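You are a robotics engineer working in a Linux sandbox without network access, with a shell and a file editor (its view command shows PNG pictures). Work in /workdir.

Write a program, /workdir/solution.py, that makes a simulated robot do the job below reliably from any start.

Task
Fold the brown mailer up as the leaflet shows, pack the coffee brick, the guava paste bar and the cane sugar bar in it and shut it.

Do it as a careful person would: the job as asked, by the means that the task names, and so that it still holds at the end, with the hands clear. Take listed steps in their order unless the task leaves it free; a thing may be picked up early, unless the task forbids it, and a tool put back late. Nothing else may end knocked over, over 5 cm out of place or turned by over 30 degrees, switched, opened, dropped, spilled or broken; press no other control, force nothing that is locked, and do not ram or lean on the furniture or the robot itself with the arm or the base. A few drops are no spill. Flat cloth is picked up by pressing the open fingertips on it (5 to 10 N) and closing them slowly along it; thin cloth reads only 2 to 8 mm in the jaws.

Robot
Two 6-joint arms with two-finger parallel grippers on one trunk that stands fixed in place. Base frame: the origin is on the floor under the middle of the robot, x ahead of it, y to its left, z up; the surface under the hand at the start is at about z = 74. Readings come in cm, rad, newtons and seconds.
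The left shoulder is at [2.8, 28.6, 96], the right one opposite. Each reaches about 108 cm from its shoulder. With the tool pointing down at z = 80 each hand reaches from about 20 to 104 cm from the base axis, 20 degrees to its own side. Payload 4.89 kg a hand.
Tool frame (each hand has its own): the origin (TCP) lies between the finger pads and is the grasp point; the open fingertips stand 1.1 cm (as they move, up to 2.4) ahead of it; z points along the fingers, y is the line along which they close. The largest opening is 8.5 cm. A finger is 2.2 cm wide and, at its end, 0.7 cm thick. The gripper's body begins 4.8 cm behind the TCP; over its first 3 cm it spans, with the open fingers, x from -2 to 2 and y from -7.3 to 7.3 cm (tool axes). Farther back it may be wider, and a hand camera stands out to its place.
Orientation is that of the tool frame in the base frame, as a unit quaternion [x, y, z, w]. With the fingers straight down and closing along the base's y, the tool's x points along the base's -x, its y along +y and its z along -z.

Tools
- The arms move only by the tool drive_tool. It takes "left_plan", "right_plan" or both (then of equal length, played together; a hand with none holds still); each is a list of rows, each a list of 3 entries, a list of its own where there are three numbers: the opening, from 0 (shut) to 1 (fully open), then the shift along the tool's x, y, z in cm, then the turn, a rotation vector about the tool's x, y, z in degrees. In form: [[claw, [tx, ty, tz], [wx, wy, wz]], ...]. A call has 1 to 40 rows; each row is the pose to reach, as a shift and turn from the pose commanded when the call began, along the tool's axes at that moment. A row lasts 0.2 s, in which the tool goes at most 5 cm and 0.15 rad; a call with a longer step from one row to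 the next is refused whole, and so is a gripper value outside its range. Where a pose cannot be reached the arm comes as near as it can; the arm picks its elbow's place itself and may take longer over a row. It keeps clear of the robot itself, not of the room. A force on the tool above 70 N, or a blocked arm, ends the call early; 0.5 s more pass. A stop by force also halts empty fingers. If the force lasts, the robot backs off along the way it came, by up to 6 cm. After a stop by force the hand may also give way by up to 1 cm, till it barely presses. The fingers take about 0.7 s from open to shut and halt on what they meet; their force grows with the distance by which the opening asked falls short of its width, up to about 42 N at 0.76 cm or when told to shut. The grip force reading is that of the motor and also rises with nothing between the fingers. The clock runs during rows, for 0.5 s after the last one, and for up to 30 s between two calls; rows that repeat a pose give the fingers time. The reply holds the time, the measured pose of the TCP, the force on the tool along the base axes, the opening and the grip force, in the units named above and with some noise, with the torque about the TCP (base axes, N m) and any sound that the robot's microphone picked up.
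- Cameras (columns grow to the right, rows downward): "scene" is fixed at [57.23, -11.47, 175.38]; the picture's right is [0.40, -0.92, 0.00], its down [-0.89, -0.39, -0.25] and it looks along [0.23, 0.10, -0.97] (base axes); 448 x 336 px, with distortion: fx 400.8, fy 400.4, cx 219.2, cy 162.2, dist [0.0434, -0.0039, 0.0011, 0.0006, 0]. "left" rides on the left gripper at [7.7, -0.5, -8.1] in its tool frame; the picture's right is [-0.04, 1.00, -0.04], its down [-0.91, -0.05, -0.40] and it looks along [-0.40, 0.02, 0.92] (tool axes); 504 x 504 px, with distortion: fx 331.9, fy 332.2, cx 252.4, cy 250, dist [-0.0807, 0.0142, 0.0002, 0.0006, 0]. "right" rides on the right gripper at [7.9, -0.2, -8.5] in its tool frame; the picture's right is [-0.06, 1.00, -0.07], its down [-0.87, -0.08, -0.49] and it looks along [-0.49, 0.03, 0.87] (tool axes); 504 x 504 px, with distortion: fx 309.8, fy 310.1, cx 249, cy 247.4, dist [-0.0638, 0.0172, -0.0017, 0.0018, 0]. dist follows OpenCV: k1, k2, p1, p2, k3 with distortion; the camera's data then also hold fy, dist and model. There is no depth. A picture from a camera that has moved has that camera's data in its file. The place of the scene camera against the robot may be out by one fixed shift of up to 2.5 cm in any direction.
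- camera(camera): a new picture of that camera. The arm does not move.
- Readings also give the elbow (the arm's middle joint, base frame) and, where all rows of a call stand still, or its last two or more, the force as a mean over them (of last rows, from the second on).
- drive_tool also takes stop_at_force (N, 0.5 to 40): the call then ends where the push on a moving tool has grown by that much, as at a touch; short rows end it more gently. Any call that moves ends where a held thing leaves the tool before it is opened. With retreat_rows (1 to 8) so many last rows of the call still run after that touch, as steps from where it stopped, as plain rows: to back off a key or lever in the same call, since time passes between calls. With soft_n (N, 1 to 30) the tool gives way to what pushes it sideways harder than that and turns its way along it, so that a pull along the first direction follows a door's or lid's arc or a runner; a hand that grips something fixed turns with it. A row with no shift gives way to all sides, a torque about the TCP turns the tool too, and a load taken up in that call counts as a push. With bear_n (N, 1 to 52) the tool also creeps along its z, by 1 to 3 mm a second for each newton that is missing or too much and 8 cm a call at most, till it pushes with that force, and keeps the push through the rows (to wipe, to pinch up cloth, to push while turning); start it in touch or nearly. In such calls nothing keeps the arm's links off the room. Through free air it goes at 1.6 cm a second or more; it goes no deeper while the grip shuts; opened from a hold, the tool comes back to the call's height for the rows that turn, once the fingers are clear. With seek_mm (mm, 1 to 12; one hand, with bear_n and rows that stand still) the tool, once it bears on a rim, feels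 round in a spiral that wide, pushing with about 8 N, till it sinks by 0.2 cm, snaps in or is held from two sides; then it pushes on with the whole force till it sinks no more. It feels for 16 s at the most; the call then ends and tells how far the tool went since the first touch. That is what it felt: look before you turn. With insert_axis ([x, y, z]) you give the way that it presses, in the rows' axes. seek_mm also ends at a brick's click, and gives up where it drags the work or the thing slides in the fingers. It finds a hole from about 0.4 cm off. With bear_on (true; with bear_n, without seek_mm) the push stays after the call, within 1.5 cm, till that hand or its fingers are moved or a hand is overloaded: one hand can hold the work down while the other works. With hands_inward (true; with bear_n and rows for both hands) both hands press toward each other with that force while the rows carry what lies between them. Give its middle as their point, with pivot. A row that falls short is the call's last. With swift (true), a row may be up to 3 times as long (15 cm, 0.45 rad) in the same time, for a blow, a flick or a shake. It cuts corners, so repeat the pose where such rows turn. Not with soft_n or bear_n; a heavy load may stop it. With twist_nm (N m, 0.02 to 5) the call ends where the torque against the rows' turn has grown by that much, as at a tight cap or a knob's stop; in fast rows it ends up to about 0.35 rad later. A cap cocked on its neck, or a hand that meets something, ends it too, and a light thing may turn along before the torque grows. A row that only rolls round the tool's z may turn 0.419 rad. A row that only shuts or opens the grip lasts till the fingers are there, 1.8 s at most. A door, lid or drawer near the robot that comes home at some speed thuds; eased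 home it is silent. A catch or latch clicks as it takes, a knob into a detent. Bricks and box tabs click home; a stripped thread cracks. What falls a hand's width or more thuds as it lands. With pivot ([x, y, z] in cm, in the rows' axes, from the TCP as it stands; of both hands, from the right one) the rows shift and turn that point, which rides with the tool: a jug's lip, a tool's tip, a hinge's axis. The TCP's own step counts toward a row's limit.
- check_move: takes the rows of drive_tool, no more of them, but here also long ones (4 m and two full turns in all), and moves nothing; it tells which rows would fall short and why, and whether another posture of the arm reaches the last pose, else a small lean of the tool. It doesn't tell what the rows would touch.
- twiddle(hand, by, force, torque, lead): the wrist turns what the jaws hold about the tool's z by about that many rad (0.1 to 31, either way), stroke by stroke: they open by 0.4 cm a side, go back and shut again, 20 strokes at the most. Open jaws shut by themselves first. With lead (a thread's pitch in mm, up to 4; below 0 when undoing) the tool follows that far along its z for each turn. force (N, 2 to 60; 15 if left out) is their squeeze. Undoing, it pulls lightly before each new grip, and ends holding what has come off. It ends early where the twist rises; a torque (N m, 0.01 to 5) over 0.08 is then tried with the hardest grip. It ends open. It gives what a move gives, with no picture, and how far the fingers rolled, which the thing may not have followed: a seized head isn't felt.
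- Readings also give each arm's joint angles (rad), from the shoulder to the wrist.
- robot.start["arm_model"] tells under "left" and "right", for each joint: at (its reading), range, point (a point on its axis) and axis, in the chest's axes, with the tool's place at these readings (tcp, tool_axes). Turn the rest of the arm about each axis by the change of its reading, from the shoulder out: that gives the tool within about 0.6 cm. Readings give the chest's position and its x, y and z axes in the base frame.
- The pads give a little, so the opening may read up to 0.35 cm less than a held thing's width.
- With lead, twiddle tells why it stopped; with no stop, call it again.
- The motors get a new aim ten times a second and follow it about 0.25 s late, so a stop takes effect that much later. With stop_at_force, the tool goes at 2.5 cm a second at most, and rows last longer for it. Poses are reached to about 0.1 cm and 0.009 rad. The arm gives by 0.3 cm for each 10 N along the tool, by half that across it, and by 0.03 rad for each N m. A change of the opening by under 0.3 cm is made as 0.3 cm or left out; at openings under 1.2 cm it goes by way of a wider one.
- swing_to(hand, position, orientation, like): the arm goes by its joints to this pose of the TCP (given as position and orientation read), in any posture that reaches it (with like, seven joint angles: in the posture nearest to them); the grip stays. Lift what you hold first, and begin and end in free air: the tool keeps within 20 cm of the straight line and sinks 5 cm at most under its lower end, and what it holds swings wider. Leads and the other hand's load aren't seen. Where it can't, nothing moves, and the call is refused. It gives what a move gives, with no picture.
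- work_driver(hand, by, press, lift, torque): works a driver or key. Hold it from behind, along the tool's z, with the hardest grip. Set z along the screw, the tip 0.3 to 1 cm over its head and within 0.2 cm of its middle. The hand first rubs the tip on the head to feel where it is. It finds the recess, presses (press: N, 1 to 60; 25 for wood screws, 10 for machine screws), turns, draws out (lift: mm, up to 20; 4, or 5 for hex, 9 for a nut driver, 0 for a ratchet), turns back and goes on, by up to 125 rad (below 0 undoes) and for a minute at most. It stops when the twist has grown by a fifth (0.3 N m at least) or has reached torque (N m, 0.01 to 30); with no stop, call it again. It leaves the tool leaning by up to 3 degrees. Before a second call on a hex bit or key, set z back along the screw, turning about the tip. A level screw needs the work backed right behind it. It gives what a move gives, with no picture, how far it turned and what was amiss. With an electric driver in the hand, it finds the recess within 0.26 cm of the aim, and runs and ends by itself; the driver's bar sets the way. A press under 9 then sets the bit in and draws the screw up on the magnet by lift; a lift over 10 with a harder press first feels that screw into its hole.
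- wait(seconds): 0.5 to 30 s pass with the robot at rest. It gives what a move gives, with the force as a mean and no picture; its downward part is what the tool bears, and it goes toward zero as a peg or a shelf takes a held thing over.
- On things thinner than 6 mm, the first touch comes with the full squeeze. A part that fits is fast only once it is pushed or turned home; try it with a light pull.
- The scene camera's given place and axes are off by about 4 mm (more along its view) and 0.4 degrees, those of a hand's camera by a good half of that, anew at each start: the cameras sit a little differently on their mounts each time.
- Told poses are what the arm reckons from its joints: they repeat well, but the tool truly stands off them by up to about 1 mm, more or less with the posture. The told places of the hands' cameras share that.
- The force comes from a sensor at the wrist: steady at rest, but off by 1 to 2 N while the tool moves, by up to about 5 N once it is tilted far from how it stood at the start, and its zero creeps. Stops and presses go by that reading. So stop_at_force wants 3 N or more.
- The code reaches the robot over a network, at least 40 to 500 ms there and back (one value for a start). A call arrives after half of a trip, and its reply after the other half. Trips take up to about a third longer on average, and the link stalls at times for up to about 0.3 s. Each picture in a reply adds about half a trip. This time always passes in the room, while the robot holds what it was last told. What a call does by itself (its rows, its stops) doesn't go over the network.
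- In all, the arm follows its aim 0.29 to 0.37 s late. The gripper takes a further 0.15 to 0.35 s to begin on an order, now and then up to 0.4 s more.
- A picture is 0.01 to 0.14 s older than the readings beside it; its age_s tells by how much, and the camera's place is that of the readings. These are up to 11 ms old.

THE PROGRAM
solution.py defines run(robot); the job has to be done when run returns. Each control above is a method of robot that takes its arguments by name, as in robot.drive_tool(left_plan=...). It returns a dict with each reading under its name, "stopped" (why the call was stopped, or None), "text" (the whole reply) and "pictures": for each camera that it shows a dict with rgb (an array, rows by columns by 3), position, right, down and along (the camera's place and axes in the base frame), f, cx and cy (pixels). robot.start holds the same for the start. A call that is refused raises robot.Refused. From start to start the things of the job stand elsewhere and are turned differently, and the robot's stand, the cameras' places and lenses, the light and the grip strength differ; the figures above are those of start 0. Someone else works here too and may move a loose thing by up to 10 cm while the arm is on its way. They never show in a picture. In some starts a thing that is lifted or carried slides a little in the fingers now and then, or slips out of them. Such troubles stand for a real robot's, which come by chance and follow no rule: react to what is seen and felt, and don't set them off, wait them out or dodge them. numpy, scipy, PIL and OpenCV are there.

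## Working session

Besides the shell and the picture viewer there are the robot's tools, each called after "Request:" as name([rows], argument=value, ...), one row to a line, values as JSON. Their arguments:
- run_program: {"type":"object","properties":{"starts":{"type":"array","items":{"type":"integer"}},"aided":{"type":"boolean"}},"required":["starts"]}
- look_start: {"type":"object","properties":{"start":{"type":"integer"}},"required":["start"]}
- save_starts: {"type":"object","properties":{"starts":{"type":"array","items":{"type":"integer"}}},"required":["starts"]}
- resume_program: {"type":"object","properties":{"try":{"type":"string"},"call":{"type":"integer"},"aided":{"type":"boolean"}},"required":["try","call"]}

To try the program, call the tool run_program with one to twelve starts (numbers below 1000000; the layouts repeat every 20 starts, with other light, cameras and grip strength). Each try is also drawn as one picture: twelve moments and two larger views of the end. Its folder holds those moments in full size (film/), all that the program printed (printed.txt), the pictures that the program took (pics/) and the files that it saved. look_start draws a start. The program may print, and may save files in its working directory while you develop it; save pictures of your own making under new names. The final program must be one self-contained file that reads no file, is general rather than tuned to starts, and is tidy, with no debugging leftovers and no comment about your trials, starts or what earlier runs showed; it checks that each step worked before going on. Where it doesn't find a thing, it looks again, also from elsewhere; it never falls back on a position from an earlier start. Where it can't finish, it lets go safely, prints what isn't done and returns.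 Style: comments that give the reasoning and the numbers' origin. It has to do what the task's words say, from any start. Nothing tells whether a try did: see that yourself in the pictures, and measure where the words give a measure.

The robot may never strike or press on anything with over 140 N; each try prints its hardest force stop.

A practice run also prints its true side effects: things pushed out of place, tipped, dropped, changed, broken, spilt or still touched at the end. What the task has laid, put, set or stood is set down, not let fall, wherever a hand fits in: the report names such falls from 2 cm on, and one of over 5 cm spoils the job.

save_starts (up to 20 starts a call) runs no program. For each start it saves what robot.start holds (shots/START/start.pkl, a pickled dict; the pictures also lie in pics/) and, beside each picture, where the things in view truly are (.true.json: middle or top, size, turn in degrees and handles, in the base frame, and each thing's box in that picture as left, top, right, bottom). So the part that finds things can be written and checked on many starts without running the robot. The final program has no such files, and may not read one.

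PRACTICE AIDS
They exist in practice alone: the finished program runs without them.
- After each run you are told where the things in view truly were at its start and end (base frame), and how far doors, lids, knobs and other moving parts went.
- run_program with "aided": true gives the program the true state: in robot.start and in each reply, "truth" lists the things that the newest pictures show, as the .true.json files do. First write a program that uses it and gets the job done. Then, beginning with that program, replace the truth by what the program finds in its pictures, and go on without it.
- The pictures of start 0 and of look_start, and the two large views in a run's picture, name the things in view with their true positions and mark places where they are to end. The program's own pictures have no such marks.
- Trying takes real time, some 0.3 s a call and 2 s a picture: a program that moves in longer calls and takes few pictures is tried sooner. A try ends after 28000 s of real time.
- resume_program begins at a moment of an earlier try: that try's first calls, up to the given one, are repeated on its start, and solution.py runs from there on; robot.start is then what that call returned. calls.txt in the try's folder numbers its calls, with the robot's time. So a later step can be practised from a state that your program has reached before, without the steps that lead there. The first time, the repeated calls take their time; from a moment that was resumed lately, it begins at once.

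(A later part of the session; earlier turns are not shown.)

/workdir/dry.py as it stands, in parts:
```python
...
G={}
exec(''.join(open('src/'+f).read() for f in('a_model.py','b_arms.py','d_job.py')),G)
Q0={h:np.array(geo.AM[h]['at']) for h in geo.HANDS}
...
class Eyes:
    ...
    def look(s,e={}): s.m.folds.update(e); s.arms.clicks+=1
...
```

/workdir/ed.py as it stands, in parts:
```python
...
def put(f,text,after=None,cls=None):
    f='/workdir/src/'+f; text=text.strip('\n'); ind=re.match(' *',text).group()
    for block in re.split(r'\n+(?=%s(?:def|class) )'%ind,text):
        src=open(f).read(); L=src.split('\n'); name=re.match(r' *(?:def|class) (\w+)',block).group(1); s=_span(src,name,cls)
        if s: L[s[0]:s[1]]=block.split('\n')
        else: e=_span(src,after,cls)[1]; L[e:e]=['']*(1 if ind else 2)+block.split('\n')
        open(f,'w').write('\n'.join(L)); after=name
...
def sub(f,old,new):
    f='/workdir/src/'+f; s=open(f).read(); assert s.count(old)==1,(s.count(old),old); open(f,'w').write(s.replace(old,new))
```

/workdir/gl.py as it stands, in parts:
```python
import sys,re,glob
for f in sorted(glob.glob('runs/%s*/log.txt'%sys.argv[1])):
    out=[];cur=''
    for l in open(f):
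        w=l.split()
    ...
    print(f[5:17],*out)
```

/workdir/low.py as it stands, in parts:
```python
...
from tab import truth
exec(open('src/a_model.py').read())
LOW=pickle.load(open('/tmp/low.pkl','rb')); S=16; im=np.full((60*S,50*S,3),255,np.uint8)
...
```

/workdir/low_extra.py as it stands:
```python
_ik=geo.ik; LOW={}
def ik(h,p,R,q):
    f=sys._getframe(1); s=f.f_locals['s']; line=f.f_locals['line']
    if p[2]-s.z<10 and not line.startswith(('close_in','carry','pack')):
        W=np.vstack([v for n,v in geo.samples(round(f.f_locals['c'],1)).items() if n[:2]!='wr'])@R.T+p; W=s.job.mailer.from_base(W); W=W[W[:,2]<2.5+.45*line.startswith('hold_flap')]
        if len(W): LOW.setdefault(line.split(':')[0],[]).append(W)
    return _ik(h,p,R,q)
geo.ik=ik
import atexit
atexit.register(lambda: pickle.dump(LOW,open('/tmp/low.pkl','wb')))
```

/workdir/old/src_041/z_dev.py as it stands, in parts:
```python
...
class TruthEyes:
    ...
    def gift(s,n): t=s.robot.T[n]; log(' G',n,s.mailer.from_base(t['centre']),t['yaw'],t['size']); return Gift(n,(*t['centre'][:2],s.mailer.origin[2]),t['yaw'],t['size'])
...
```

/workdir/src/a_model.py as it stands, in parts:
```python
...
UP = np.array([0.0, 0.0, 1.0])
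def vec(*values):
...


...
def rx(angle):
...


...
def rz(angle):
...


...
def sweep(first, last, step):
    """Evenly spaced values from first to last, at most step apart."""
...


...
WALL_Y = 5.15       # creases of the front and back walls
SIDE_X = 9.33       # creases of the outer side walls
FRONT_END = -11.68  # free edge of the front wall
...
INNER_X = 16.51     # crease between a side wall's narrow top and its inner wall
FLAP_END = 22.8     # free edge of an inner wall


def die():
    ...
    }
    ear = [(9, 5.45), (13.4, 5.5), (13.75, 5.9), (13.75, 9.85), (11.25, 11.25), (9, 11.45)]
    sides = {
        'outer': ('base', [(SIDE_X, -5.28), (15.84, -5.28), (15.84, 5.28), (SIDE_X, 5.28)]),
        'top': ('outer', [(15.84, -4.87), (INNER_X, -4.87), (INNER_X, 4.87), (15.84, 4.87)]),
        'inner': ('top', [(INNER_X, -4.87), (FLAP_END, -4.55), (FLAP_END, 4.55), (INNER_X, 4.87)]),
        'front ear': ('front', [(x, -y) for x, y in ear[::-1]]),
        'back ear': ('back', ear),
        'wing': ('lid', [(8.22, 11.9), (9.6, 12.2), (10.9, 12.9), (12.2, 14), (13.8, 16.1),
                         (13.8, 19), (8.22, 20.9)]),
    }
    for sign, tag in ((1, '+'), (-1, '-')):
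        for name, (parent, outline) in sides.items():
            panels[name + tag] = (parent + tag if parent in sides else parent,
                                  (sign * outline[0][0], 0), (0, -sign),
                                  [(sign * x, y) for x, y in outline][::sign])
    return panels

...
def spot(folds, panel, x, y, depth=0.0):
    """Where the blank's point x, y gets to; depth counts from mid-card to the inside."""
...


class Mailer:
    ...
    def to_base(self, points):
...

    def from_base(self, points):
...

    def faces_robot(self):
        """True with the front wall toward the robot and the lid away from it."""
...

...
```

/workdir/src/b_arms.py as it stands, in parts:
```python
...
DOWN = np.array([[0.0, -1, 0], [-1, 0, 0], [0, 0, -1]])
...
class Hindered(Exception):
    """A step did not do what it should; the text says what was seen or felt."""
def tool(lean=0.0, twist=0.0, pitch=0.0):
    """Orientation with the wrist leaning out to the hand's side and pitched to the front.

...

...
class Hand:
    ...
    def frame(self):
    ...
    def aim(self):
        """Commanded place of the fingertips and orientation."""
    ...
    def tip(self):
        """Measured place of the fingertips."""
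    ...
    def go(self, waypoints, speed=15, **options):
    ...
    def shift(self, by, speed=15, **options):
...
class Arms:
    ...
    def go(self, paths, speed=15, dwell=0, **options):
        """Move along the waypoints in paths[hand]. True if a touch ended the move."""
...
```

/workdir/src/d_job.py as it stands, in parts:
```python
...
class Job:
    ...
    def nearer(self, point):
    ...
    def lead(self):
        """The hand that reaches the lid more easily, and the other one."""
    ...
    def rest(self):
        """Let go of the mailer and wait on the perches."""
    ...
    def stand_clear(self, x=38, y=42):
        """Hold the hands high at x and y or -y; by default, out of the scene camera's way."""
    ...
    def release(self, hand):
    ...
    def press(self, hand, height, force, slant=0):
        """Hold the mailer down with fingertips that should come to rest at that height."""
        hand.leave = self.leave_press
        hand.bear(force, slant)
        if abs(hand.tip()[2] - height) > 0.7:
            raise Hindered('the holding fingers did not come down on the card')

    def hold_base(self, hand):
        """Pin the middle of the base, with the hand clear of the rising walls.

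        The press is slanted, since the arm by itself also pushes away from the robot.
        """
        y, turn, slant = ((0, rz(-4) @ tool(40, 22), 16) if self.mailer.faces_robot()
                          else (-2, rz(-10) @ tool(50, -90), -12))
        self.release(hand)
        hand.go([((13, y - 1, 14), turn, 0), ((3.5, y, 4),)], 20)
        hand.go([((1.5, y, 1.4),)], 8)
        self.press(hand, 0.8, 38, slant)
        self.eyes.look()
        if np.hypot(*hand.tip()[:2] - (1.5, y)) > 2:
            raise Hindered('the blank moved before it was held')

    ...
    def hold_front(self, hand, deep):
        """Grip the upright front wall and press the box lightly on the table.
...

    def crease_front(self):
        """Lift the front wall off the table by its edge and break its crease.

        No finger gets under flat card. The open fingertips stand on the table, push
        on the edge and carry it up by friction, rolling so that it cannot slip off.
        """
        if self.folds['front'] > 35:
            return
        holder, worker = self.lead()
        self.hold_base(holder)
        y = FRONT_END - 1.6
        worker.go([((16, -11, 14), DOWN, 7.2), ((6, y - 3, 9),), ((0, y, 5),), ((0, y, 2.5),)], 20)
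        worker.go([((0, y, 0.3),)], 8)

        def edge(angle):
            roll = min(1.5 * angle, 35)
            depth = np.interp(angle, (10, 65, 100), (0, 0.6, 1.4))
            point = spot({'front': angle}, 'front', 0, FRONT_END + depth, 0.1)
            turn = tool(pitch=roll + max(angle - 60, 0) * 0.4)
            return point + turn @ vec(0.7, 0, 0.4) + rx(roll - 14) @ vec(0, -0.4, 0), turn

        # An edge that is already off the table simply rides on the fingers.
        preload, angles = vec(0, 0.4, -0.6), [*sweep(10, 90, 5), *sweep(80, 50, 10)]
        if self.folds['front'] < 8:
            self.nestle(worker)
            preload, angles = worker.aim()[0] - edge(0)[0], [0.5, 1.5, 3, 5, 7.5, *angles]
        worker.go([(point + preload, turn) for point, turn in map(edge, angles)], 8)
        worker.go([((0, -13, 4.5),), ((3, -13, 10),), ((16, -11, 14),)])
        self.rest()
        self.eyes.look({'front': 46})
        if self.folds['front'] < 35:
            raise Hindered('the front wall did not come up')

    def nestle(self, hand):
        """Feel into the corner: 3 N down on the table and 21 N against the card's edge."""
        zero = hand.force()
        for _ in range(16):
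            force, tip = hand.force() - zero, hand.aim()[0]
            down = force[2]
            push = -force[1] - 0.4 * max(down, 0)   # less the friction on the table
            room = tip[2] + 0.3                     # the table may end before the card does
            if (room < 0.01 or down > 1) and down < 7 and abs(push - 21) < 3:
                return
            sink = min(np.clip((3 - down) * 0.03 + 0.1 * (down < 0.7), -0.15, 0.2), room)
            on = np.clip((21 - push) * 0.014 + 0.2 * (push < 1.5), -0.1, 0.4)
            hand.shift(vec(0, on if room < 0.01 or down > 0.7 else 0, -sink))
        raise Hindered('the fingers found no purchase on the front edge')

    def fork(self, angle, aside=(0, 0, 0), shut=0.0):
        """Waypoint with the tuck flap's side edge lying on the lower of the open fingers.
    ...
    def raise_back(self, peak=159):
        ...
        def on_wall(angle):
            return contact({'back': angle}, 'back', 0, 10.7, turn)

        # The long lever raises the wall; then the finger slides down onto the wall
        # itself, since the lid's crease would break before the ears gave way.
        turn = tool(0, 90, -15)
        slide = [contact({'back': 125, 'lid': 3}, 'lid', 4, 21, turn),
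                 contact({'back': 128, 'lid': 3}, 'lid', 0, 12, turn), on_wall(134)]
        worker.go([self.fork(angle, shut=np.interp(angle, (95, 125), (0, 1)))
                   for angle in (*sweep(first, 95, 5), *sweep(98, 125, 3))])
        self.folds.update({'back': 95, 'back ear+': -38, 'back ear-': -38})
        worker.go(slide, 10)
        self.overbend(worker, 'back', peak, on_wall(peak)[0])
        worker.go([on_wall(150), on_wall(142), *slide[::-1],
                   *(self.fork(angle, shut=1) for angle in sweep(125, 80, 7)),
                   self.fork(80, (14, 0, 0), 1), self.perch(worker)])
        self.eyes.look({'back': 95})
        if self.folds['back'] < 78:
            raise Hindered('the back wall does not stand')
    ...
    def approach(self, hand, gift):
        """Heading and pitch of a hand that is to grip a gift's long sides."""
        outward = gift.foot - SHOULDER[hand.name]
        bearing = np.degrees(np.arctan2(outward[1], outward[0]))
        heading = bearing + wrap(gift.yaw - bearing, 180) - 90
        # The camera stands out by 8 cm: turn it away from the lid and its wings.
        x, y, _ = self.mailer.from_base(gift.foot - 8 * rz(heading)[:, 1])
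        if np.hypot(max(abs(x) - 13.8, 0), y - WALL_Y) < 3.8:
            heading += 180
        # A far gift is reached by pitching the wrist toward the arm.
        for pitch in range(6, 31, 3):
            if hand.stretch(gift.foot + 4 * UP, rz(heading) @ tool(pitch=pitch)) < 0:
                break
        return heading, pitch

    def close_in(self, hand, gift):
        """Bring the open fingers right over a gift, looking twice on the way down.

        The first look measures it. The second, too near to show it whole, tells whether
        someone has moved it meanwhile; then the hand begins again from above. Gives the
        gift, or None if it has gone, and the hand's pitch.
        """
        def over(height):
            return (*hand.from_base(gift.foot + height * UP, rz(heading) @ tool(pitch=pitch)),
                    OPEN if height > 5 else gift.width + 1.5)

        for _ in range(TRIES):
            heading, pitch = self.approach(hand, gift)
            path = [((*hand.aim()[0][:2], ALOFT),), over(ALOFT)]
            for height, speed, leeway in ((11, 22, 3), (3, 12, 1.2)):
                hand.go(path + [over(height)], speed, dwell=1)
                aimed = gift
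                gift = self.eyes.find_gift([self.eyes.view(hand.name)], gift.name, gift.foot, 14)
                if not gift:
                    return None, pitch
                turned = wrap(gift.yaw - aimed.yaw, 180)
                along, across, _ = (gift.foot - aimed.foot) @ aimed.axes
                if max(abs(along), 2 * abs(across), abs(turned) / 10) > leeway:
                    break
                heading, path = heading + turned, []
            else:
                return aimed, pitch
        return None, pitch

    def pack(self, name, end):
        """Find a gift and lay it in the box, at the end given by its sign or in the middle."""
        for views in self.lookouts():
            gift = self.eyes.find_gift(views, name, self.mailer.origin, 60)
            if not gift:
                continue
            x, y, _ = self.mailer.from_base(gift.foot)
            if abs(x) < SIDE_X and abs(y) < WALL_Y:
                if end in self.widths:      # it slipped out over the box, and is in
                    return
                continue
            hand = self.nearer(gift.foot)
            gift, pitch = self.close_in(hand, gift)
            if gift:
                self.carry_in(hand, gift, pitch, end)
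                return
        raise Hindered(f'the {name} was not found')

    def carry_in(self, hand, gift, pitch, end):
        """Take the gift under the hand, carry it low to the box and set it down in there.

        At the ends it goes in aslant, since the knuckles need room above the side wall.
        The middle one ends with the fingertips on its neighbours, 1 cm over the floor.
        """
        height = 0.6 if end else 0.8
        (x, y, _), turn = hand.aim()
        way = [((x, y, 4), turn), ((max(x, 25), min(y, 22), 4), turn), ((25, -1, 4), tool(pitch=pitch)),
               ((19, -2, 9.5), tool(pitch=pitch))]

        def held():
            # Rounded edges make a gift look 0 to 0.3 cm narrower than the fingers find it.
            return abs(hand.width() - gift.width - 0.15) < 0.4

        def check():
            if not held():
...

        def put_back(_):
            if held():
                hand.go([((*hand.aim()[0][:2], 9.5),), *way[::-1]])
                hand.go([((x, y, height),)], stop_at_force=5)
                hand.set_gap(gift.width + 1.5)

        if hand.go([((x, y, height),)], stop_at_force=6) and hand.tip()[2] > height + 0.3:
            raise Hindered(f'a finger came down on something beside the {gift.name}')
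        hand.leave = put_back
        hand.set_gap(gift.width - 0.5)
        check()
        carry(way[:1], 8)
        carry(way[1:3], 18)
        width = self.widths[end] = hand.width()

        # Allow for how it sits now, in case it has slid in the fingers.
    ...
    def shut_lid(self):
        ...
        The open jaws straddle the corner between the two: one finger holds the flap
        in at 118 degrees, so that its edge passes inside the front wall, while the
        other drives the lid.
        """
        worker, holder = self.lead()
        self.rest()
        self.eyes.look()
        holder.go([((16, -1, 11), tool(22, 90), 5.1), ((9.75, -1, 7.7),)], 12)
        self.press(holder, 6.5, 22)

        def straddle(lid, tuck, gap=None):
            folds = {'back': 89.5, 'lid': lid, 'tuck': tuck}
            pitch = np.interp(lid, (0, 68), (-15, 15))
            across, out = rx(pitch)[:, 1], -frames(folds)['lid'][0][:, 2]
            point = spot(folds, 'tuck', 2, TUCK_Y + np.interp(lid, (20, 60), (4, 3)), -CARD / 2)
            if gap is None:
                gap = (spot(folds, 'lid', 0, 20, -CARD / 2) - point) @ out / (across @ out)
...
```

Request:
run_program(starts=[227,202,216], aided=true)

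```text
start 227: the program ran to its end; ended at 388 s after 264 calls; force stops 0; side effects: gift box is still touched; picture: runs/044_start227/film.png
truly, at the start (base frame, cm): brown mailer middle [69.3, -12.7, 74.4], turned 112.0 degrees; coffee brick middle [89.9, -47.7, 75.3], turned -64.0 degrees; brown mailer inside top [68.9, -12.9, 74.6], turned 112.0 degrees; guava paste bar middle [69.5, 18.1, 75.1], turned 46.0 degrees; cane sugar bar middle [58.9, -51.1, 75.1], turned -28.0 degrees; brown mailer right inner wall middle [61.8, 5.5, 74.4], turned to 0.0 degrees (shut 90.0, open 0.0); brown mailer right wall top middle [63.2, 2.2, 74.4], turned to 0.0 degrees (shut 90.0, open 0.0); brown mailer left lid wing middle [57.9, -28.8, 74.4], turned to 0.0 degrees (shut 90.0, open 0.0); brown mailer right outer wall middle [64.5, -1.1, 74.4], turned to -0.0 degrees (shut 90.0, open 0.0); brown mailer right front ear middle [72.7, 0.8, 74.4], turned to -0.0 degrees (shut 90.0, open 0.0); brown mailer tuck flap middle [46.6, -22.0, 74.4], turned to -0.0 degrees (shut 90.0, open 0.0); brown mailer right back ear middle [57.4, -5.4, 74.4], turned to 0.0 degrees (shut 90.0, open 0.0); brown mailer lid middle [53.9, -19.0, 74.4], turned to -0.0 degrees (shut 90.0, open 0.0); brown mailer left back ear middle [65.9, -26.3, 74.4], turned to 0.0 degrees (shut 90.0, open 0.0); brown mailer front wall middle [77.0, -9.6, 74.4], turned to 0.0 degrees (shut 90.0, open 0.0); brown mailer right lid wing middle [49.9, -9.2, 74.4], turned to -0.0 degrees (shut 90.0, open 0.0)
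truly, at the end (base frame, cm): brown mailer middle [70.0, -13.3, 74.4], turned -92.0 degrees; coffee brick middle [89.9, -47.7, 75.3], turned -64.0 degrees; brown mailer inside top [70.4, -13.3, 74.6], turned -92.0 degrees; guava paste bar middle [69.5, 18.1, 75.1], turned 46.0 degrees; cane sugar bar middle [58.9, -51.1, 75.1], turned -28.0 degrees; brown mailer front wall middle [61.7, -13.0, 74.8], turned to 7.5 degrees (shut 90.0, open 0.0); brown mailer back wall middle [75.3, -13.4, 77.7], turned to 88.1 degrees (shut 90.0, open 0.0); brown mailer right outer wall middle [69.7, -25.9, 74.4], turned to 0.1 degrees (shut 90.0, open 0.0); brown mailer right front ear middle [61.5, -24.3, 74.8], turned to 0.0 degrees (shut 90.0, open 0.0); brown mailer lid middle [75.5, -13.4, 85.9], turned to 0.3 degrees (shut 90.0, open 0.0); brown mailer left front ear middle [62.2, -1.8, 74.9], turned to 1.2 degrees (shut 90.0, open 0.0); brown mailer right wall top middle [69.6, -29.5, 74.4], turned to 0.0 degrees (shut 90.0, open 0.0); brown mailer right lid wing middle [75.2, -24.0, 85.9], turned to -0.0 degrees (shut 90.0, open 0.0); brown mailer left back ear middle [77.0, -2.7, 77.5], turned to -37.6 degrees (shut 90.0, open 0.0); brown mailer left outer wall middle [70.4, -0.7, 74.4], turned to 0.3 degrees (shut 90.0, open 0.0); brown mailer right inner wall middle [69.5, -33.0, 74.4], turned to 0.0 degrees (shut 90.0, open 0.0)
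truly, parts that move: brown mailer right inner wall turns from 90 (shut) to 0 (open) degrees: 0 at the start, 0 to 0 on the way, 0 at the end; brown mailer right wall top turns from 90 (shut) to 0 (open) degrees: 0 at the start, 0 to 0 on the way, 0 at the end; brown mailer left lid wing turns from 90 (shut) to 0 (open) degrees: 0 at the start, 0 to 0 on the way, 0 at the end; brown mailer right outer wall turns from 90 (shut) to 0 (open) degrees: -0 at the start, -0 to 0.1 on the way, 0.1 at the end; brown mailer right front ear turns from 90 (shut) to 0 (open) degrees: -0 at the start, -0 to -0 on the way, 0 at the end; brown mailer tuck flap turns from 90 (shut) to 0 (open) degrees: -0 at the start, -0.7 to 1.2 on the way, 1.2 at the end; brown mailer right back ear turns from 90 (shut) to 0 (open) degrees: 0 at the start, -73.6 to 0 on the way, -37.7 at the end; brown mailer lid turns from 90 (shut) to 0 (open) degrees: -0 at the start, -0.2 to 7 on the way, 0.3 at the end
The mailer is folded, packed and shut.

start 202: the program ran to its end; ended at 299 s after 217 calls; force stops 0; side effects: gift box is still touched; picture: runs/044_start202/film.png
truly, at the start (base frame, cm): brown mailer middle [59.9, -13.2, 74.8], turned -90.0 degrees; coffee brick middle [52.8, 13.2, 75.6], turned 76.0 degrees; brown mailer inside top [60.3, -13.2, 75.0], turned -90.0 degrees; guava paste bar middle [73.6, -46.8, 75.5], turned -141.0 degrees; cane sugar bar middle [51.6, -48.8, 75.6], turned -114.0 degrees; brown mailer right inner wall middle [59.7, -32.9, 74.8], turned to -0.0 degrees (shut 90.0, open 0.0); brown mailer right wall top middle [59.7, -29.4, 74.8], turned to -0.0 degrees (shut 90.0, open 0.0); brown mailer right outer wall middle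 [59.8, -25.8, 74.8], turned to -0.0 degrees (shut 90.0, open 0.0); brown mailer right back ear middle [68.0, -24.5, 74.8], turned to 0.0 degrees (shut 90.0, open 0.0); brown mailer right front ear middle [51.5, -24.4, 74.8], turned to -0.0 degrees (shut 90.0, open 0.0); brown mailer left inner wall middle [60.0, 6.5, 74.8], turned to -0.0 degrees (shut 90.0, open 0.0); brown mailer left wall top middle [60.0, 3.0, 74.8], turned to -0.0 degrees (shut 90.0, open 0.0); brown mailer left outer wall middle [59.9, -0.6, 74.8], turned to -0.0 degrees (shut 90.0, open 0.0); brown mailer left front ear middle [51.7, -1.9, 74.8], turned to -0.0 degrees (shut 90.0, open 0.0); brown mailer right lid wing middle [76.4, -23.9, 74.8], turned to 0.0 degrees (shut 90.0, open 0.0); brown mailer left back ear middle [68.2, -2.0, 74.8], turned to 0.0 degrees (shut 90.0, open 0.0)
truly, at the end (base frame, cm): brown mailer middle [60.4, -13.3, 74.8], turned -92.0 degrees; coffee brick middle [52.8, 13.2, 75.6], turned 76.0 degrees; brown mailer inside top [60.8, -13.4, 75.0], turned -92.0 degrees; guava paste bar middle [73.6, -46.8, 75.5], turned -141.0 degrees; brown mailer front wall middle [52.0, -13.1, 75.3], turned to 8.2 degrees (shut 90.0, open 0.0); brown mailer right outer wall middle [60.0, -25.9, 74.8], turned to 0.1 degrees (shut 90.0, open 0.0); brown mailer back wall middle [68.8, -13.6, 74.8], turned to 0.0 degrees (shut 90.0, open 0.0); brown mailer right front ear middle [51.8, -24.3, 75.3], turned to -0.0 degrees (shut 90.0, open 0.0); brown mailer left front ear middle [52.5, -1.8, 75.3], turned to 0.1 degrees (shut 90.0, open 0.0); brown mailer right back ear middle [68.2, -24.9, 74.8], turned to 0.1 degrees (shut 90.0, open 0.0); brown mailer right wall top middle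 [59.8, -29.5, 74.8], turned to 0.0 degrees (shut 90.0, open 0.0); brown mailer left outer wall middle [60.8, -0.8, 74.8], turned to 0.1 degrees (shut 90.0, open 0.0); brown mailer right inner wall middle [59.7, -33.0, 74.8], turned to 0.0 degrees (shut 90.0, open 0.0); brown mailer left back ear middle [69.0, -2.4, 74.8], turned to 0.1 degrees (shut 90.0, open 0.0); brown mailer lid middle [77.0, -13.9, 74.8], turned to -0.0 degrees (shut 90.0, open 0.0); brown mailer right lid wing middle [76.6, -24.5, 74.8], turned to 0.0 degrees (shut 90.0, open 0.0)
truly, parts that move: brown mailer right inner wall turns from 90 (shut) to 0 (open) degrees: -0 at the start, -0 to -0 on the way, 0 at the end; brown mailer right wall top turns from 90 (shut) to 0 (open) degrees: -0 at the start, -0 to -0 on the way, 0 at the end; brown mailer right outer wall turns from 90 (shut) to 0 (open) degrees: -0 at the start, -0 to 0.1 on the way, 0.1 at the end; brown mailer right back ear turns from 90 (shut) to 0 (open) degrees: 0 at the start, 0 to 0.1 on the way, 0.1 at the end; brown mailer right front ear turns from 90 (shut) to 0 (open) degrees: -0 at the start, -0 to -0 on the way, -0 at the end; brown mailer left inner wall turns from 90 (shut) to 0 (open) degrees: -0 at the start, -0 to -0 on the way, -0 at the end; brown mailer left wall top turns from 90 (shut) to 0 (open) degrees: -0 at the start, -0 to -0 on the way, -0 at the end; brown mailer left outer wall turns from 90 (shut) to 0 (open) degrees: -0 at the start, -0 to 0.1 on the way, 0.1 at the end
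The mailer is folded, packed and shut.

start 216: the program ran to its end; ended at 358 s after 297 calls; force stops 0; side effects: gift box is still touched; picture: runs/044_start216/film.png
truly, at the start (base frame, cm): brown mailer middle [70.1, 9.6, 73.5], turned -73.0 degrees; coffee brick middle [78.8, 40.2, 74.4], turned -17.0 degrees; brown mailer inside top [70.4, 9.7, 73.6], turned -73.0 degrees; guava paste bar middle [71.0, -17.4, 74.2], turned 176.0 degrees; cane sugar bar middle [84.8, -16.1, 74.2], turned 163.0 degrees; brown mailer left inner wall middle [64.4, 28.5, 73.5], turned to -0.0 degrees (shut 90.0, open 0.0); brown mailer left wall top middle [65.4, 25.1, 73.5], turned to -0.0 degrees (shut 90.0, open 0.0); brown mailer left outer wall middle [66.5, 21.7, 73.5], turned to -0.0 degrees (shut 90.0, open 0.0); brown mailer right front ear middle [65.4, -3.5, 73.5], turned to -0.0 degrees (shut 90.0, open 0.0); brown mailer left back ear middle [74.7, 22.8, 73.5], turned to 0.0 degrees (shut 90.0, open 0.0); brown mailer left lid wing middle [83.0, 24.5, 73.5], turned to 0.0 degrees (shut 90.0, open 0.0); brown mailer left front ear middle [58.9, 18.1, 73.5], turned to -0.0 degrees (shut 90.0, open 0.0); brown mailer front wall middle [62.0, 7.2, 73.5], turned to 0.0 degrees (shut 90.0, open 0.0); brown mailer right wall top middle [74.7, -5.9, 73.5], turned to -0.0 degrees (shut 90.0, open 0.0); brown mailer right inner wall middle [75.7, -9.2, 73.5], turned to -0.0 degrees (shut 90.0, open 0.0); brown mailer right outer wall middle [73.6, -2.4, 73.5], turned to -0.0 degrees (shut 90.0, open 0.0)
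truly, at the end (base frame, cm): brown mailer middle [69.9, 9.6, 73.5], turned -73.0 degrees; coffee brick middle [78.8, 40.2, 74.4], turned -17.0 degrees; brown mailer inside top [70.3, 9.7, 73.6], turned -73.0 degrees; guava paste bar middle [71.0, -17.4, 74.2], turned 176.0 degrees; cane sugar bar middle [84.8, -16.1, 74.2], turned 163.0 degrees; brown mailer front wall middle [61.9, 7.1, 73.5], turned to 0.0 degrees (shut 90.0, open 0.0); brown mailer back wall middle [78.0, 12.0, 73.5], turned to 0.0 degrees (shut 90.0, open 0.0); brown mailer left outer wall middle [66.3, 21.6, 73.5], turned to 0.0 degrees (shut 90.0, open 0.0); brown mailer left front ear middle [58.7, 17.9, 73.5], turned to 0.0 degrees (shut 90.0, open 0.0); brown mailer left back ear middle [74.5, 22.7, 73.5], turned to 0.0 degrees (shut 90.0, open 0.0); brown mailer right front ear middle [65.2, -3.6, 73.5], turned to 0.0 degrees (shut 90.0, open 0.0); brown mailer right outer wall middle [73.5, -2.5, 73.5], turned to 0.0 degrees (shut 90.0, open 0.0); brown mailer left inner wall middle [64.2, 28.4, 73.5], turned to 0.0 degrees (shut 90.0, open 0.0); brown mailer right back ear middle [81.0, 1.2, 73.5], turned to 0.0 degrees (shut 90.0, open 0.0); brown mailer lid middle [85.8, 14.4, 73.5], turned to -0.0 degrees (shut 90.0, open 0.0); brown mailer left lid wing middle [82.7, 24.5, 73.5], turned to 0.0 degrees (shut 90.0, open 0.0)
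truly, parts that move: brown mailer left inner wall turns from 90 (shut) to 0 (open) degrees: -0 at the start, -0 to -0 on the way, 0 at the end; brown mailer left wall top turns from 90 (shut) to 0 (open) degrees: -0 at the start, -0 to -0 on the way, -0 at the end; brown mailer left outer wall turns from 90 (shut) to 0 (open) degrees: -0 at the start, -0 to -0 on the way, 0 at the end; brown mailer right front ear turns from 90 (shut) to 0 (open) degrees: -0 at the start, -0 to -0 on the way, 0 at the end; brown mailer left back ear turns from 90 (shut) to 0 (open) degrees: 0 at the start, 0 to 0 on the way, 0 at the end; brown mailer left lid wing turns from 90 (shut) to 0 (open) degrees: 0 at the start, 0 to 0 on the way, 0 at the end; brown mailer left front ear turns from 90 (shut) to 0 (open) degrees: -0 at the start, -0 to -0 on the way, 0 at the end; brown mailer front wall turns from 90 (shut) to 0 (open) degrees: 0 at the start, 0 to 0 on the way, 0 at the end
The mailer is folded, packed and shut.
```

```bash
cd /workdir && for d in runs/044*; do echo $d; grep "^X\|PRINT" $d/log.txt; done
```

```text
runs/044_start202
X 1.5 20 y-12.73 p19 d5 0.5:0.0/21,2 1.5:0.4/18,-0 3:2.1/16,-1 5:3.8/15,-1 7.5:5.7/17,-1 10:8.6/17,-1 15:14.4/19,-1 17:16.7/19,-0
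X 12 20 y-12.46 p18 d4 0.5:2.7/21,3 1:4.6/20,6 1.5:6.7/22,9 2:8.7/21,11 2.5:10.7/19,14 3:12.4/17,14 5:12.4/17,11 7.5:12.5/19,5 10:15.6/11,0 15:19.8/10,-2 17:22.7/10,-2
X 1.5 24 y-12.42 p24 d5 17:24.8/11,-1
X 12 24 y-12.30 p24 d5 17:25.9/5,-3
X 1.5 12 y-12.63 p10 d2 17:23.5/7,-2
X 12 12 y-12.61 p10 d2 17:22.8/4,-2
X 5 12 y-12.66 p13 d3 17:22.7/3,-3
X 1.5 20 y-12.64 p19 d2 17:25.7/8,-1
X 12 20 y-12.64 p20 d5 17:25.1/4,-3
X 12 8 y-12.61 p8 d3 17:21.3/5,-2
X 1.5 24 y-12.50 p23 d5 17:28.1/6,-2
X 12 24 y-12.47 p23 d3 17:26.6/4,-3
X 12 16 y-12.65 p17 d4 17:24.3/4,-2
PRINT The mailer is folded, packed and shut.
runs/044_start216
X 1.5 20 y-13.15 p-0 d-0 0.5:0.0/0,-0 1.5:0.0/0,-0 3:0.0/0,0 5:0.0/0,-0 7.5:0.0/0,-0 10:0.0/0,-1 15:0.0/2,-1 17:0.0/5,-3
X 12 20 y-13.18 p-1 d-0 0.5:0.0/0,0 1:0.0/0,-0 1.5:0.0/0,0 2:0.0/-1,-0 2.5:0.0/0,-0 3:0.0/1,1 5:0.0/1,-0 7.5:0.0/1,0 10:0.0/0,-0 15:0.0/4,-2 17:0.0/5,-3
X 1.5 24 y-13.18 p-0 d-0 17:0.0/4,-3
X 12 24 y-13.10 p0 d0 17:0.0/4,-2
X 1.5 12 y-13.16 p-0 d-0 17:0.0/4,-2
X 12 12 y-12.82 p7 d3 17:0.0/19,-12
X 5 12 y-13.11 p-0 d0 17:0.0/4,-3
X 1.5 20 y-13.14 p0 d0 17:0.0/4,-2
X 12 20 y-13.12 p-0 d-1 17:0.0/4,-3
X 12 8 y-13.12 p1 d0 17:0.0/5,-3
X 1.5 24 y-13.15 p-0 d-0 17:0.0/3,-1
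X 12 24 y-13.08 p-0 d0 17:0.0/4,-2
X 12 16 y-13.14 p-1 d0 17:0.0/4,-3
PRINT The mailer is folded, packed and shut.
runs/044_start227
X 1.5 20 y-12.66 p21 d4 0.5:0.0/22,3 1.5:0.4/23,2 3:1.2/22,1 5:3.3/18,-1 7.5:5.9/20,-1 10:8.4/21,-1 15:0.0/0,-1 17:0.0/-0,-1
X 12 20 y-12.42 p18 d3 0.5:1.6/20,6 1:3.6/20,8 1.5:5.6/21,9 2:7.4/21,12 2.5:8.9/22,14 3:10.0/18,14 5:9.9/20,12 7.5:9.9/22,6 10:9.9/22,2 15:14.9/24,1 17:17.2/24,2
X 1.5 24 y-12.39 p23 d4 17:19.4/21,2
X 12 24 y-12.29 p24 d3 17:25.1/5,-4
X 1.5 12 y-12.63 p12 d4 17:21.8/6,-2
X 12 12 y-12.62 p10 d6 17:20.5/5,-3
X 5 12 y-12.63 p12 d4 17:22.0/6,-3
X 1.5 20 y-12.65 p18 d5 17:24.4/7,-2
X 12 20 y-12.59 p19 d4 17:24.3/6,-2
X 12 8 y-12.62 p8 d5 17:20.3/4,-3
X 1.5 24 y-12.53 p23 d3 17:27.8/4,-2
X 12 24 y-12.53 p22 d3 17:26.0/5,-3
X 12 16 y-12.58 p16 d4 17:23.2/4,-4
PRINT The mailer is folded, packed and shut.
```

```bash
cd /workdir && python - <<'E'
from ed import *
put('d_job.py','''
    def crease_front(self):
        """Lift the front wall off the table by its edge and break its crease.

        No finger gets under flat card. The open fingertips stand on the table, push on
        the edge and rock back on their heels, which carries it up by friction till it
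        lies on top of them. They rock slowly: a quick turn of the wrist takes the tips
        off their path by more than the 0.3 cm that the push is made of.
        """
        if self.folds['front'] > 35:
            return
        holder, worker = self.lead()
        self.hold_base(holder)
        y = FRONT_END - 1.6
        worker.go([((16, -11, 14), DOWN, 7.2), ((6, y - 3, 9),), ((0, y, 5),), ((0, y, 2.5),)], 20)
        worker.go([((0, y, 0.3),)], 8)

        def edge(angle):
            # The card's edge first meets the tips' rounded corner 14 degrees under its middle.
            roll = min(3.2 * angle, 35)
            depth = np.interp(angle, (10, 65, 100), (0, 0.6, 1.4))
            point = spot({'front': angle}, 'front', 0, FRONT_END + depth, 0.1)
            turn = tool(pitch=roll + max(angle - 60, 0) * 0.4)
            return point + turn @ vec(0.7, 0, 0.4) + rx(roll - 14) @ vec(0, -0.4, 0), turn

        # An edge that is already off the table simply rides on the fingers.
        preload, angles = vec(0, 0.4, -0.1), [*sweep(12, 27, 3), *sweep(30, 90, 5), *sweep(80, 50, 10)]
        if self.folds['front'] < 12:
            self.nestle(worker)
            preload, angles = worker.aim()[0] - edge(0)[0], [*sweep(0.3, 11, 0.6), *angles]
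        worker.go([(point + preload, turn) for point, turn in map(edge, angles)], 8)
        worker.go([((0, -13, 4.5),), ((3, -13, 10),), ((16, -11, 14),)])
        self.rest()
        self.eyes.look({'front': 46})
        if self.folds['front'] < 35:
            raise Hindered('the front wall did not come up')

    def hold_flap(self, hand):
        """Pin a side flap with both fingers, out of the way of the lid and its wings.

        They stand at its very edges, to keep it from turning. But a finger is 1.4 cm
        thick just above its tip, so it moves in where a gift lies against that edge.
        """
        def inset(side):
            edge = hand.to_base(vec(18, 5.3 * side, 0), DOWN)[0]
            return 0.8 * any(gift.distance(edge) < 2.4 for gift in self.gifts.values())

        y, gap = (inset(-1) - inset(1)) / 2, 7.65 - inset(-1) - inset(1)
        self.release(hand)
        hand.go([((20, y, 10), tool(20, 90), gap), ((17.6, y, 4),)], 20)
        hand.go([((17.6, y, 1),)], 5)
        self.press(hand, 0.6, 25)   # open fingers curl in from about 22 N each
''')
sub('d_job.py','''        if abs(hand.tip()[2] - height) > 0.7:''','''        if abs(hand.tip()[2] - height) > 0.4:   # the cameras give the table's height to 0.25 cm''')
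sub('d_job.py','''        y, turn, slant = ((0, rz(-4) @ tool(40, 22), 16) if self.mailer.faces_robot()
                          else (-2, rz(-10) @ tool(50, -90), -12))''','''        y, z, turn, slant = ((0, 0.65, rz(-4) @ tool(40, 22), 16) if self.mailer.faces_robot()
                             else (-2, 1.05, rz(-10) @ tool(50, -90), -12))''')
sub('d_job.py','self.press(hand, 0.8, 38, slant)','self.press(hand, z, 38, slant)')
sub('d_job.py','self.press(holder, 6.5, 22)','self.press(holder, 6.55, 22)')
sub('d_job.py','3 N down on the table and 21 N against','3 N down on the table and 19 N against')
sub('d_job.py','abs(push - 21) < 3','abs(push - 19) < 3')
sub('d_job.py','(21 - push)','(19 - push)')
sub('d_job.py','''        worker.go([self.fork(angle, shut=np.interp(angle, (95, 125), (0, 1)))
                   for angle in (*sweep(first, 95, 5), *sweep(98, 125, 3))])
''','''        worker.go([self.fork(angle) for angle in sweep(first, 95, 5)])
        self.eyes.look({'back': 92})
        if self.folds['back'] < 80:
            raise Hindered('the lid slipped off the finger')
        worker.go([self.fork(angle, shut=(angle - 95) / 30) for angle in sweep(98, 125, 3)])
''')
put('a_model.py','''
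    def distance(self, point):
        """How far a point on the table lies from the gift."""
        return np.linalg.norm(np.maximum(abs((point - self.foot) @ self.axes) - self.size / 2, 0))
''',after='outline',cls='Gift')
E
python dry.py 11 6 & python dry.py 4 5; wait; for s in 234; do grep -B5 -A1 "PRINT Trouble" runs/043_start$s/log.txt | cut -c1-130 | grep -v "^ G" ; done; python gl.py 043 | grep -v "^043" | cut -c1-150 | head -40
```

```text
== 11 [61.2, 0.7] -112.0
   turn_round | (array([61.,  1., 73.]), -112.0)
   fold_ear left front | gift 0.1 cane fold_ear:19
   fold_side right | gift 0.1 coff lift_flap:21
   t 586 calls 197
== 6 [61.7, -0.2] -78.0
   turn_round | (array([62., -0., 73.]), -78.0)
   fold_ear left back | gift 0.3 coff fold_ear:19
   t 580 calls 197
== 4 [54.1, -19.0] -92.0
   turn_round | (array([ 54., -19.,  74.]), -92.0)
   t 585 calls 197
== 5 [63.3, 1.0] -110.0
   turn_round | (array([63.,  1., 75.]), -110.0)
   fold_ear right back | gift 0.0 coff fold_ear:19
   t 586 calls 197
  212 carry_in:30 l 16.90 14.96 0.57 F0 -1 1 g6.20
  213 carry_in:33 l 16.84 14.95 0.70 F1 -1 0 g4.68
  214 carry_in:35 l 16.84 14.95 4.10 F1 0 0 g4.68
  215 carry_in:36 l 24.96 -0.92 3.98 F1 0 0 g4.24 !! LEFT
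  216 carry_in:36 l 25.03 -1.01 4.00 F0 0 0 g4.24
PRINT Trouble: the coffee brick is not between the fingers.
  217 stand_clear:9 l 37.30 -33.47 26.01 F1 0 0 g8.52 r 46.47 -27.55 26.00 F-1 0 -1 g8.52
--
  230 carry_in:30 l 25.09 6.33 0.65 F1 0 1 g6.08
  231 carry_in:33 l 25.05 6.22 0.71 F0 -1 -1 g4.68
  232 carry_in:35 l 25.02 6.22 4.05 F1 0 0 g4.00 !! LEFT
  233 carry_in:35 l 25.04 6.21 3.95 F1 0 0 g4.12
PRINT Trouble: the coffee brick is not between the fingers.
  234 stand_clear:9 l 37.20 -33.43 26.04 F1 0 0 g8.48 r 46.44 -27.51 25.97 F0 0 0 g8.52
  cof |.03 -.02 -.25 y-0 w-.11 |-.45 .24 -.17 y0 w.31 |H .23 -.02 -.36 y-1 w-.11 sl-2 
  gua |-.04 -.00 -.12 y0 w-.10 |-.02 .01 -.13 y0 w-.15 |H .32 .02 -.47 y-0 w-.10 
  can |-.01 -.00 -.16 y-0 w-.01 |-.23 .01 -.15 y-2 w.03 |H .12 -.09 -.32 y-0 w-.01 sl2
  cof |.04 -.03 -.09 y-0 w-.18 |-.55 -.01 -.07 y-1 w-.06 |H .08 .08 -.18 y0 w-.18 sl2 
  gua |.04 .01 -.09 y-0 w-.10 |.01 .04 -.10 y1 w-.16 |H .19 .03 -.34 y1 w-.10 sl1 
  can |-.01 .09 -.09 y0 w-.04 |.03 .09 -.11 y0 w-.13 |H .16 .02 -.25 y0 w-.04 sl1
  cof |.07 .03 -.19 y0 w-.13 |.06 .03 -.19 y0 w-.13 |H -.00 .04 -.13 y-0 w-.13 sl1 
  gua |.04 .01 -.16 y0 w-.13 |.00 -.01 -.16 y1 w-.17 |H .24 .05 -.44 y0 w-.13 sl-2 
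  can |.08 -.09 -.12 y1 w-.00 |.09 -.07 -.13 y0 w-.05 |H .18 -.03 -.34 y0 w-.00 sl-1
  cof |-.01 .01 -.12 y0 w-.14 |-.02 .03 -.12 y0 w-.15 |H -.06 .07 -.09 y0 w-.14 sl1 
  gua |.06 .05 -.02 y-0 w-.11 |-.01 .05 -.03 y-0 w-.16 |H .31 .12 -.44 y0 w-.11 sl-2 
  can |-.07 -.05 -.05 y-1 w-.01 |-.04 -.02 -.06 y-1 w-.02 |H .04 .08 -.12 y-0 w-.01 sl2
  cof |-.05 .12 -.16 y-0 w-.16 |-.05 .13 -.15 y-0 w-.16 |H -.10 .00 -.11 y-0 w-.16 sl1 
  gua |-.07 -.05 -.10 y0 w-.04 |-.04 -.04 -.11 y0 w-.06 |H .14 -.01 -.29 y0 w-.04 sl2 
  can |.02 -.05 -.09 y1 w-.03 |.04 -.03 -.10 y1 w-.08 |H .12 .07 -.32 y0 w-.03 sl1
  cof |-.13 -.04 -.08 y0 w-.17 |-.69 -.04 -.05 y0 w-.02 |H -.05 .06 -.13 y-0 w-.17 sl2 
  gua |.01 -.00 -.14 y0 w.01 |-.15 -.11 -.13 y-4 w.04 |H .33 .10 -.55 y1 w.01 sl-2 
  can |-.07 -.05 -.10 y0 w-.07 |-.11 -.07 -.11 y1 w-.11 |H .06 .04 -.07 y0 w-.07 sl2
  cof |.04 .01 -.07 y0 w-.11 |-.50 .28 .01 y0 w.32 |H .22 .10 -.22 y-1 w-.11 sl-2 
  gua |-.05 .03 .06 y-0 w-.20 |-.10 .04 .05 y0 w-.25 |H .17 -.00 -.32 y0 w-.20 
  can |-.07 -.00 .01 y-0 w-.06 |-.14 .02 .00 y-0 w-.11 |H .14 .05 -.11 y-0 w-.06 sl2
  cof |-.19 .02 -.14 y0 w-.00 |-.51 .30 -.09 y-0 w.29 |TROUBLE |.01 -.04 -.16 y-0 w-.11 |-.44 .26 -.09 y-0 w.27 |TROUBLE |-.04 -.00 -.16 y-0 w-.07 |.3
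  gua |-.03 -.00 -.11 y-0 w-.17 |-.08 .06 -.13 y-0 w-.28 |H .12 .02 -.31 y-0 w-.17 
  can |.00 .07 -.18 y-0 w.01 |.00 .10 -.19 y-0 w-.05 |H .05 .02 -.16 y0 w.01 sl2
  cof |-.02 .02 -.14 y-0 w-.16 |-.54 -.01 -.09 y1 w.09 |H .02 .08 -.01 y0 w-.16 sl1 
  gua |.06 .00 -.05 y0 w-.13 |.05 .02 -.05 y-0 w-.16 |H .20 .06 -.26 y1 w-.13 sl1 
  can |-.05 -.10 -.10 y0 w-.04 |-.00 -.10 -.11 y0 w-.08 |H .06 -.00 -.09 y-1 w-.04 sl2
  cof |.02 -.00 -.00 y-0 w-.22 |-.02 -.02 -.00 y-0 w-.21 |H -.08 .01 -.02 y1 w-.22 
  gua |-.11 -.08 -.01 y-0 w.00 |-.11 .02 -.03 y1 w-.09 |H .32 -.05 -.34 y1 w.00 sl1 
  can |.08 -.04 -.09 y1 w.03 |.17 .00 -.10 y0 w-.01 |H .25 -.00 -.24 y0 w.03 sl-1
```

```bash
cd /workdir && python - <<'E'
from ed import *
put('d_job.py','''
    def make_room(self, hand, gift):
        """Slide the box away from a gift that lies too near it for the open hand."""
        x, y, _ = hand.from_base(gift.foot, DOWN)[0]
        if min(off_walls(x, y), off_lid(x, y)) > 6.5:
            return
        way = next((way for way in range(12) if min(off_walls(x + way, y), off_lid(x + way, y)) > 8), 12)
        self.rest()
        self.hold_front(hand.other, deep=False)
        hand.other.shift(vec(0, 0, 0.4))
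        hand.other.shift(vec(way, 0, 0), 5)
        self.mailer.origin = hand.other.to_base(vec(way, 0, 0), DOWN)[0]
        self.rest()
        self.eyes.look()
        self.stand_clear()

    def nudge(self, hand, gift):
        """Push a gift along its length, away from the table's edges, so that it lies free."""
        inward = self.mailer.origin - gift.foot + (50, 0, 0)
        along = gift.axes[:, 0] * np.sign(gift.axes[:, 0] @ inward) @ hand.frame()
        start = hand.from_base(gift.foot, DOWN)[0] - along * (gift.size[0] / 2 + 2.2)
        hand.go([((*hand.aim()[0][:2], 6),), (start + 6 * UP, None, 1.6)], dwell=3)
        hand.go([(start + 0.4 * UP,)], stop_at_force=5)
        hand.shift(0.3 * UP)
        hand.shift(along * 8, stop_at_force=12)
''',after='close_in')
put('a_model.py','''
def off_walls(x, y):
    """How far a point on the table lies from the walls of the folded box."""
    return np.hypot(max(abs(x) - SIDE_X, 0), max(abs(y) - WALL_Y, 0))


def off_lid(x, y):
    """The same from the upright lid with its wings spread."""
    return np.hypot(max(abs(x) - WING_END, 0), y - WALL_Y)
''',after='spot')
sub('a_model.py','''FLAP_END = 22.8     # free edge of an inner wall
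''','''FLAP_END = 22.8     # free edge of an inner wall
WING_END = 13.8     # free edge of a wing of the lid
''')
sub('a_model.py','''(12.2, 14), (13.8, 16.1),
                         (13.8, 19), (8.22, 20.9)]''','''(12.2, 14), (WING_END, 16.1),
                         (WING_END, 19), (8.22, 20.9)]''')
sub('d_job.py','''        x, y, _ = self.mailer.from_base(gift.foot - 8 * rz(heading)[:, 1])
        if np.hypot(max(abs(x) - 13.8, 0), y - WALL_Y) < 3.8:''','''        if off_lid(*self.mailer.from_base(gift.foot - 8 * rz(heading)[:, 1])[:2]) < 3.8:''')
sub('d_job.py','''            if abs(x) < SIDE_X and abs(y) < WALL_Y:''','''            if not off_walls(x, y):''')
sub('d_job.py','''            hand = self.nearer(gift.foot)
''','''            hand = max(self.arms.hands, key=lambda hand: hand.side * x)
            self.make_room(hand, gift)
''')
sub('d_job.py','''            raise Hindered(f'a finger came down on something beside''','''            self.nudge(hand, gift)
            raise Hindered(f'a finger came down on something beside''')
sub('d_job.py','''((25, -1, 4), tool(pitch=pitch))''','''((25, 2, 4), tool(pitch=pitch))''')
E
grep -n "def close_in" -A32 src/d_job.py
```

```text
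630:    def close_in(self, hand, gift):
631-        """Bring the open fingers right over a gift, looking twice on the way down.
632-
633-        The first look measures it. The second, too near to show it whole, tells whether
634-        someone has moved it meanwhile; then the hand begins again from above. Gives the
635-        gift, or None if it has gone, and the hand's pitch.
636-        """
637-        def over(height):
638-            return (*hand.from_base(gift.foot + height * UP, rz(heading) @ tool(pitch=pitch)),
639-                    OPEN if height > 5 else gift.width + 1.5)
640-
641-        for _ in range(TRIES):
642-            heading, pitch = self.approach(hand, gift)
643-            path = [((*hand.aim()[0][:2], ALOFT),), over(ALOFT)]
644-            for height, speed, leeway in ((11, 22, 3), (3, 12, 1.2)):
645-                hand.go(path + [over(height)], speed, dwell=1)
646-                aimed = gift
647-                gift = self.eyes.find_gift([self.eyes.view(hand.name)], gift.name, gift.foot, 14)
648-                if not gift:
649-                    return None, pitch
650-                turned = wrap(gift.yaw - aimed.yaw, 180)
651-                along, across, _ = (gift.foot - aimed.foot) @ aimed.axes
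652-                if max(abs(along), 2 * abs(across), abs(turned) / 10) > leeway:
653-                    break
654-                heading, path = heading + turned, []
655-            else:
656-                return aimed, pitch
657-        return None, pitch
658-
659-    def make_room(self, hand, gift):
660-        """Slide the box away from a gift that lies too near it for the open hand."""
661-        x, y, _ = hand.from_base(gift.foot, DOWN)[0]
662-        if min(off_walls(x, y), off_lid(x, y)) > 6.5:
```

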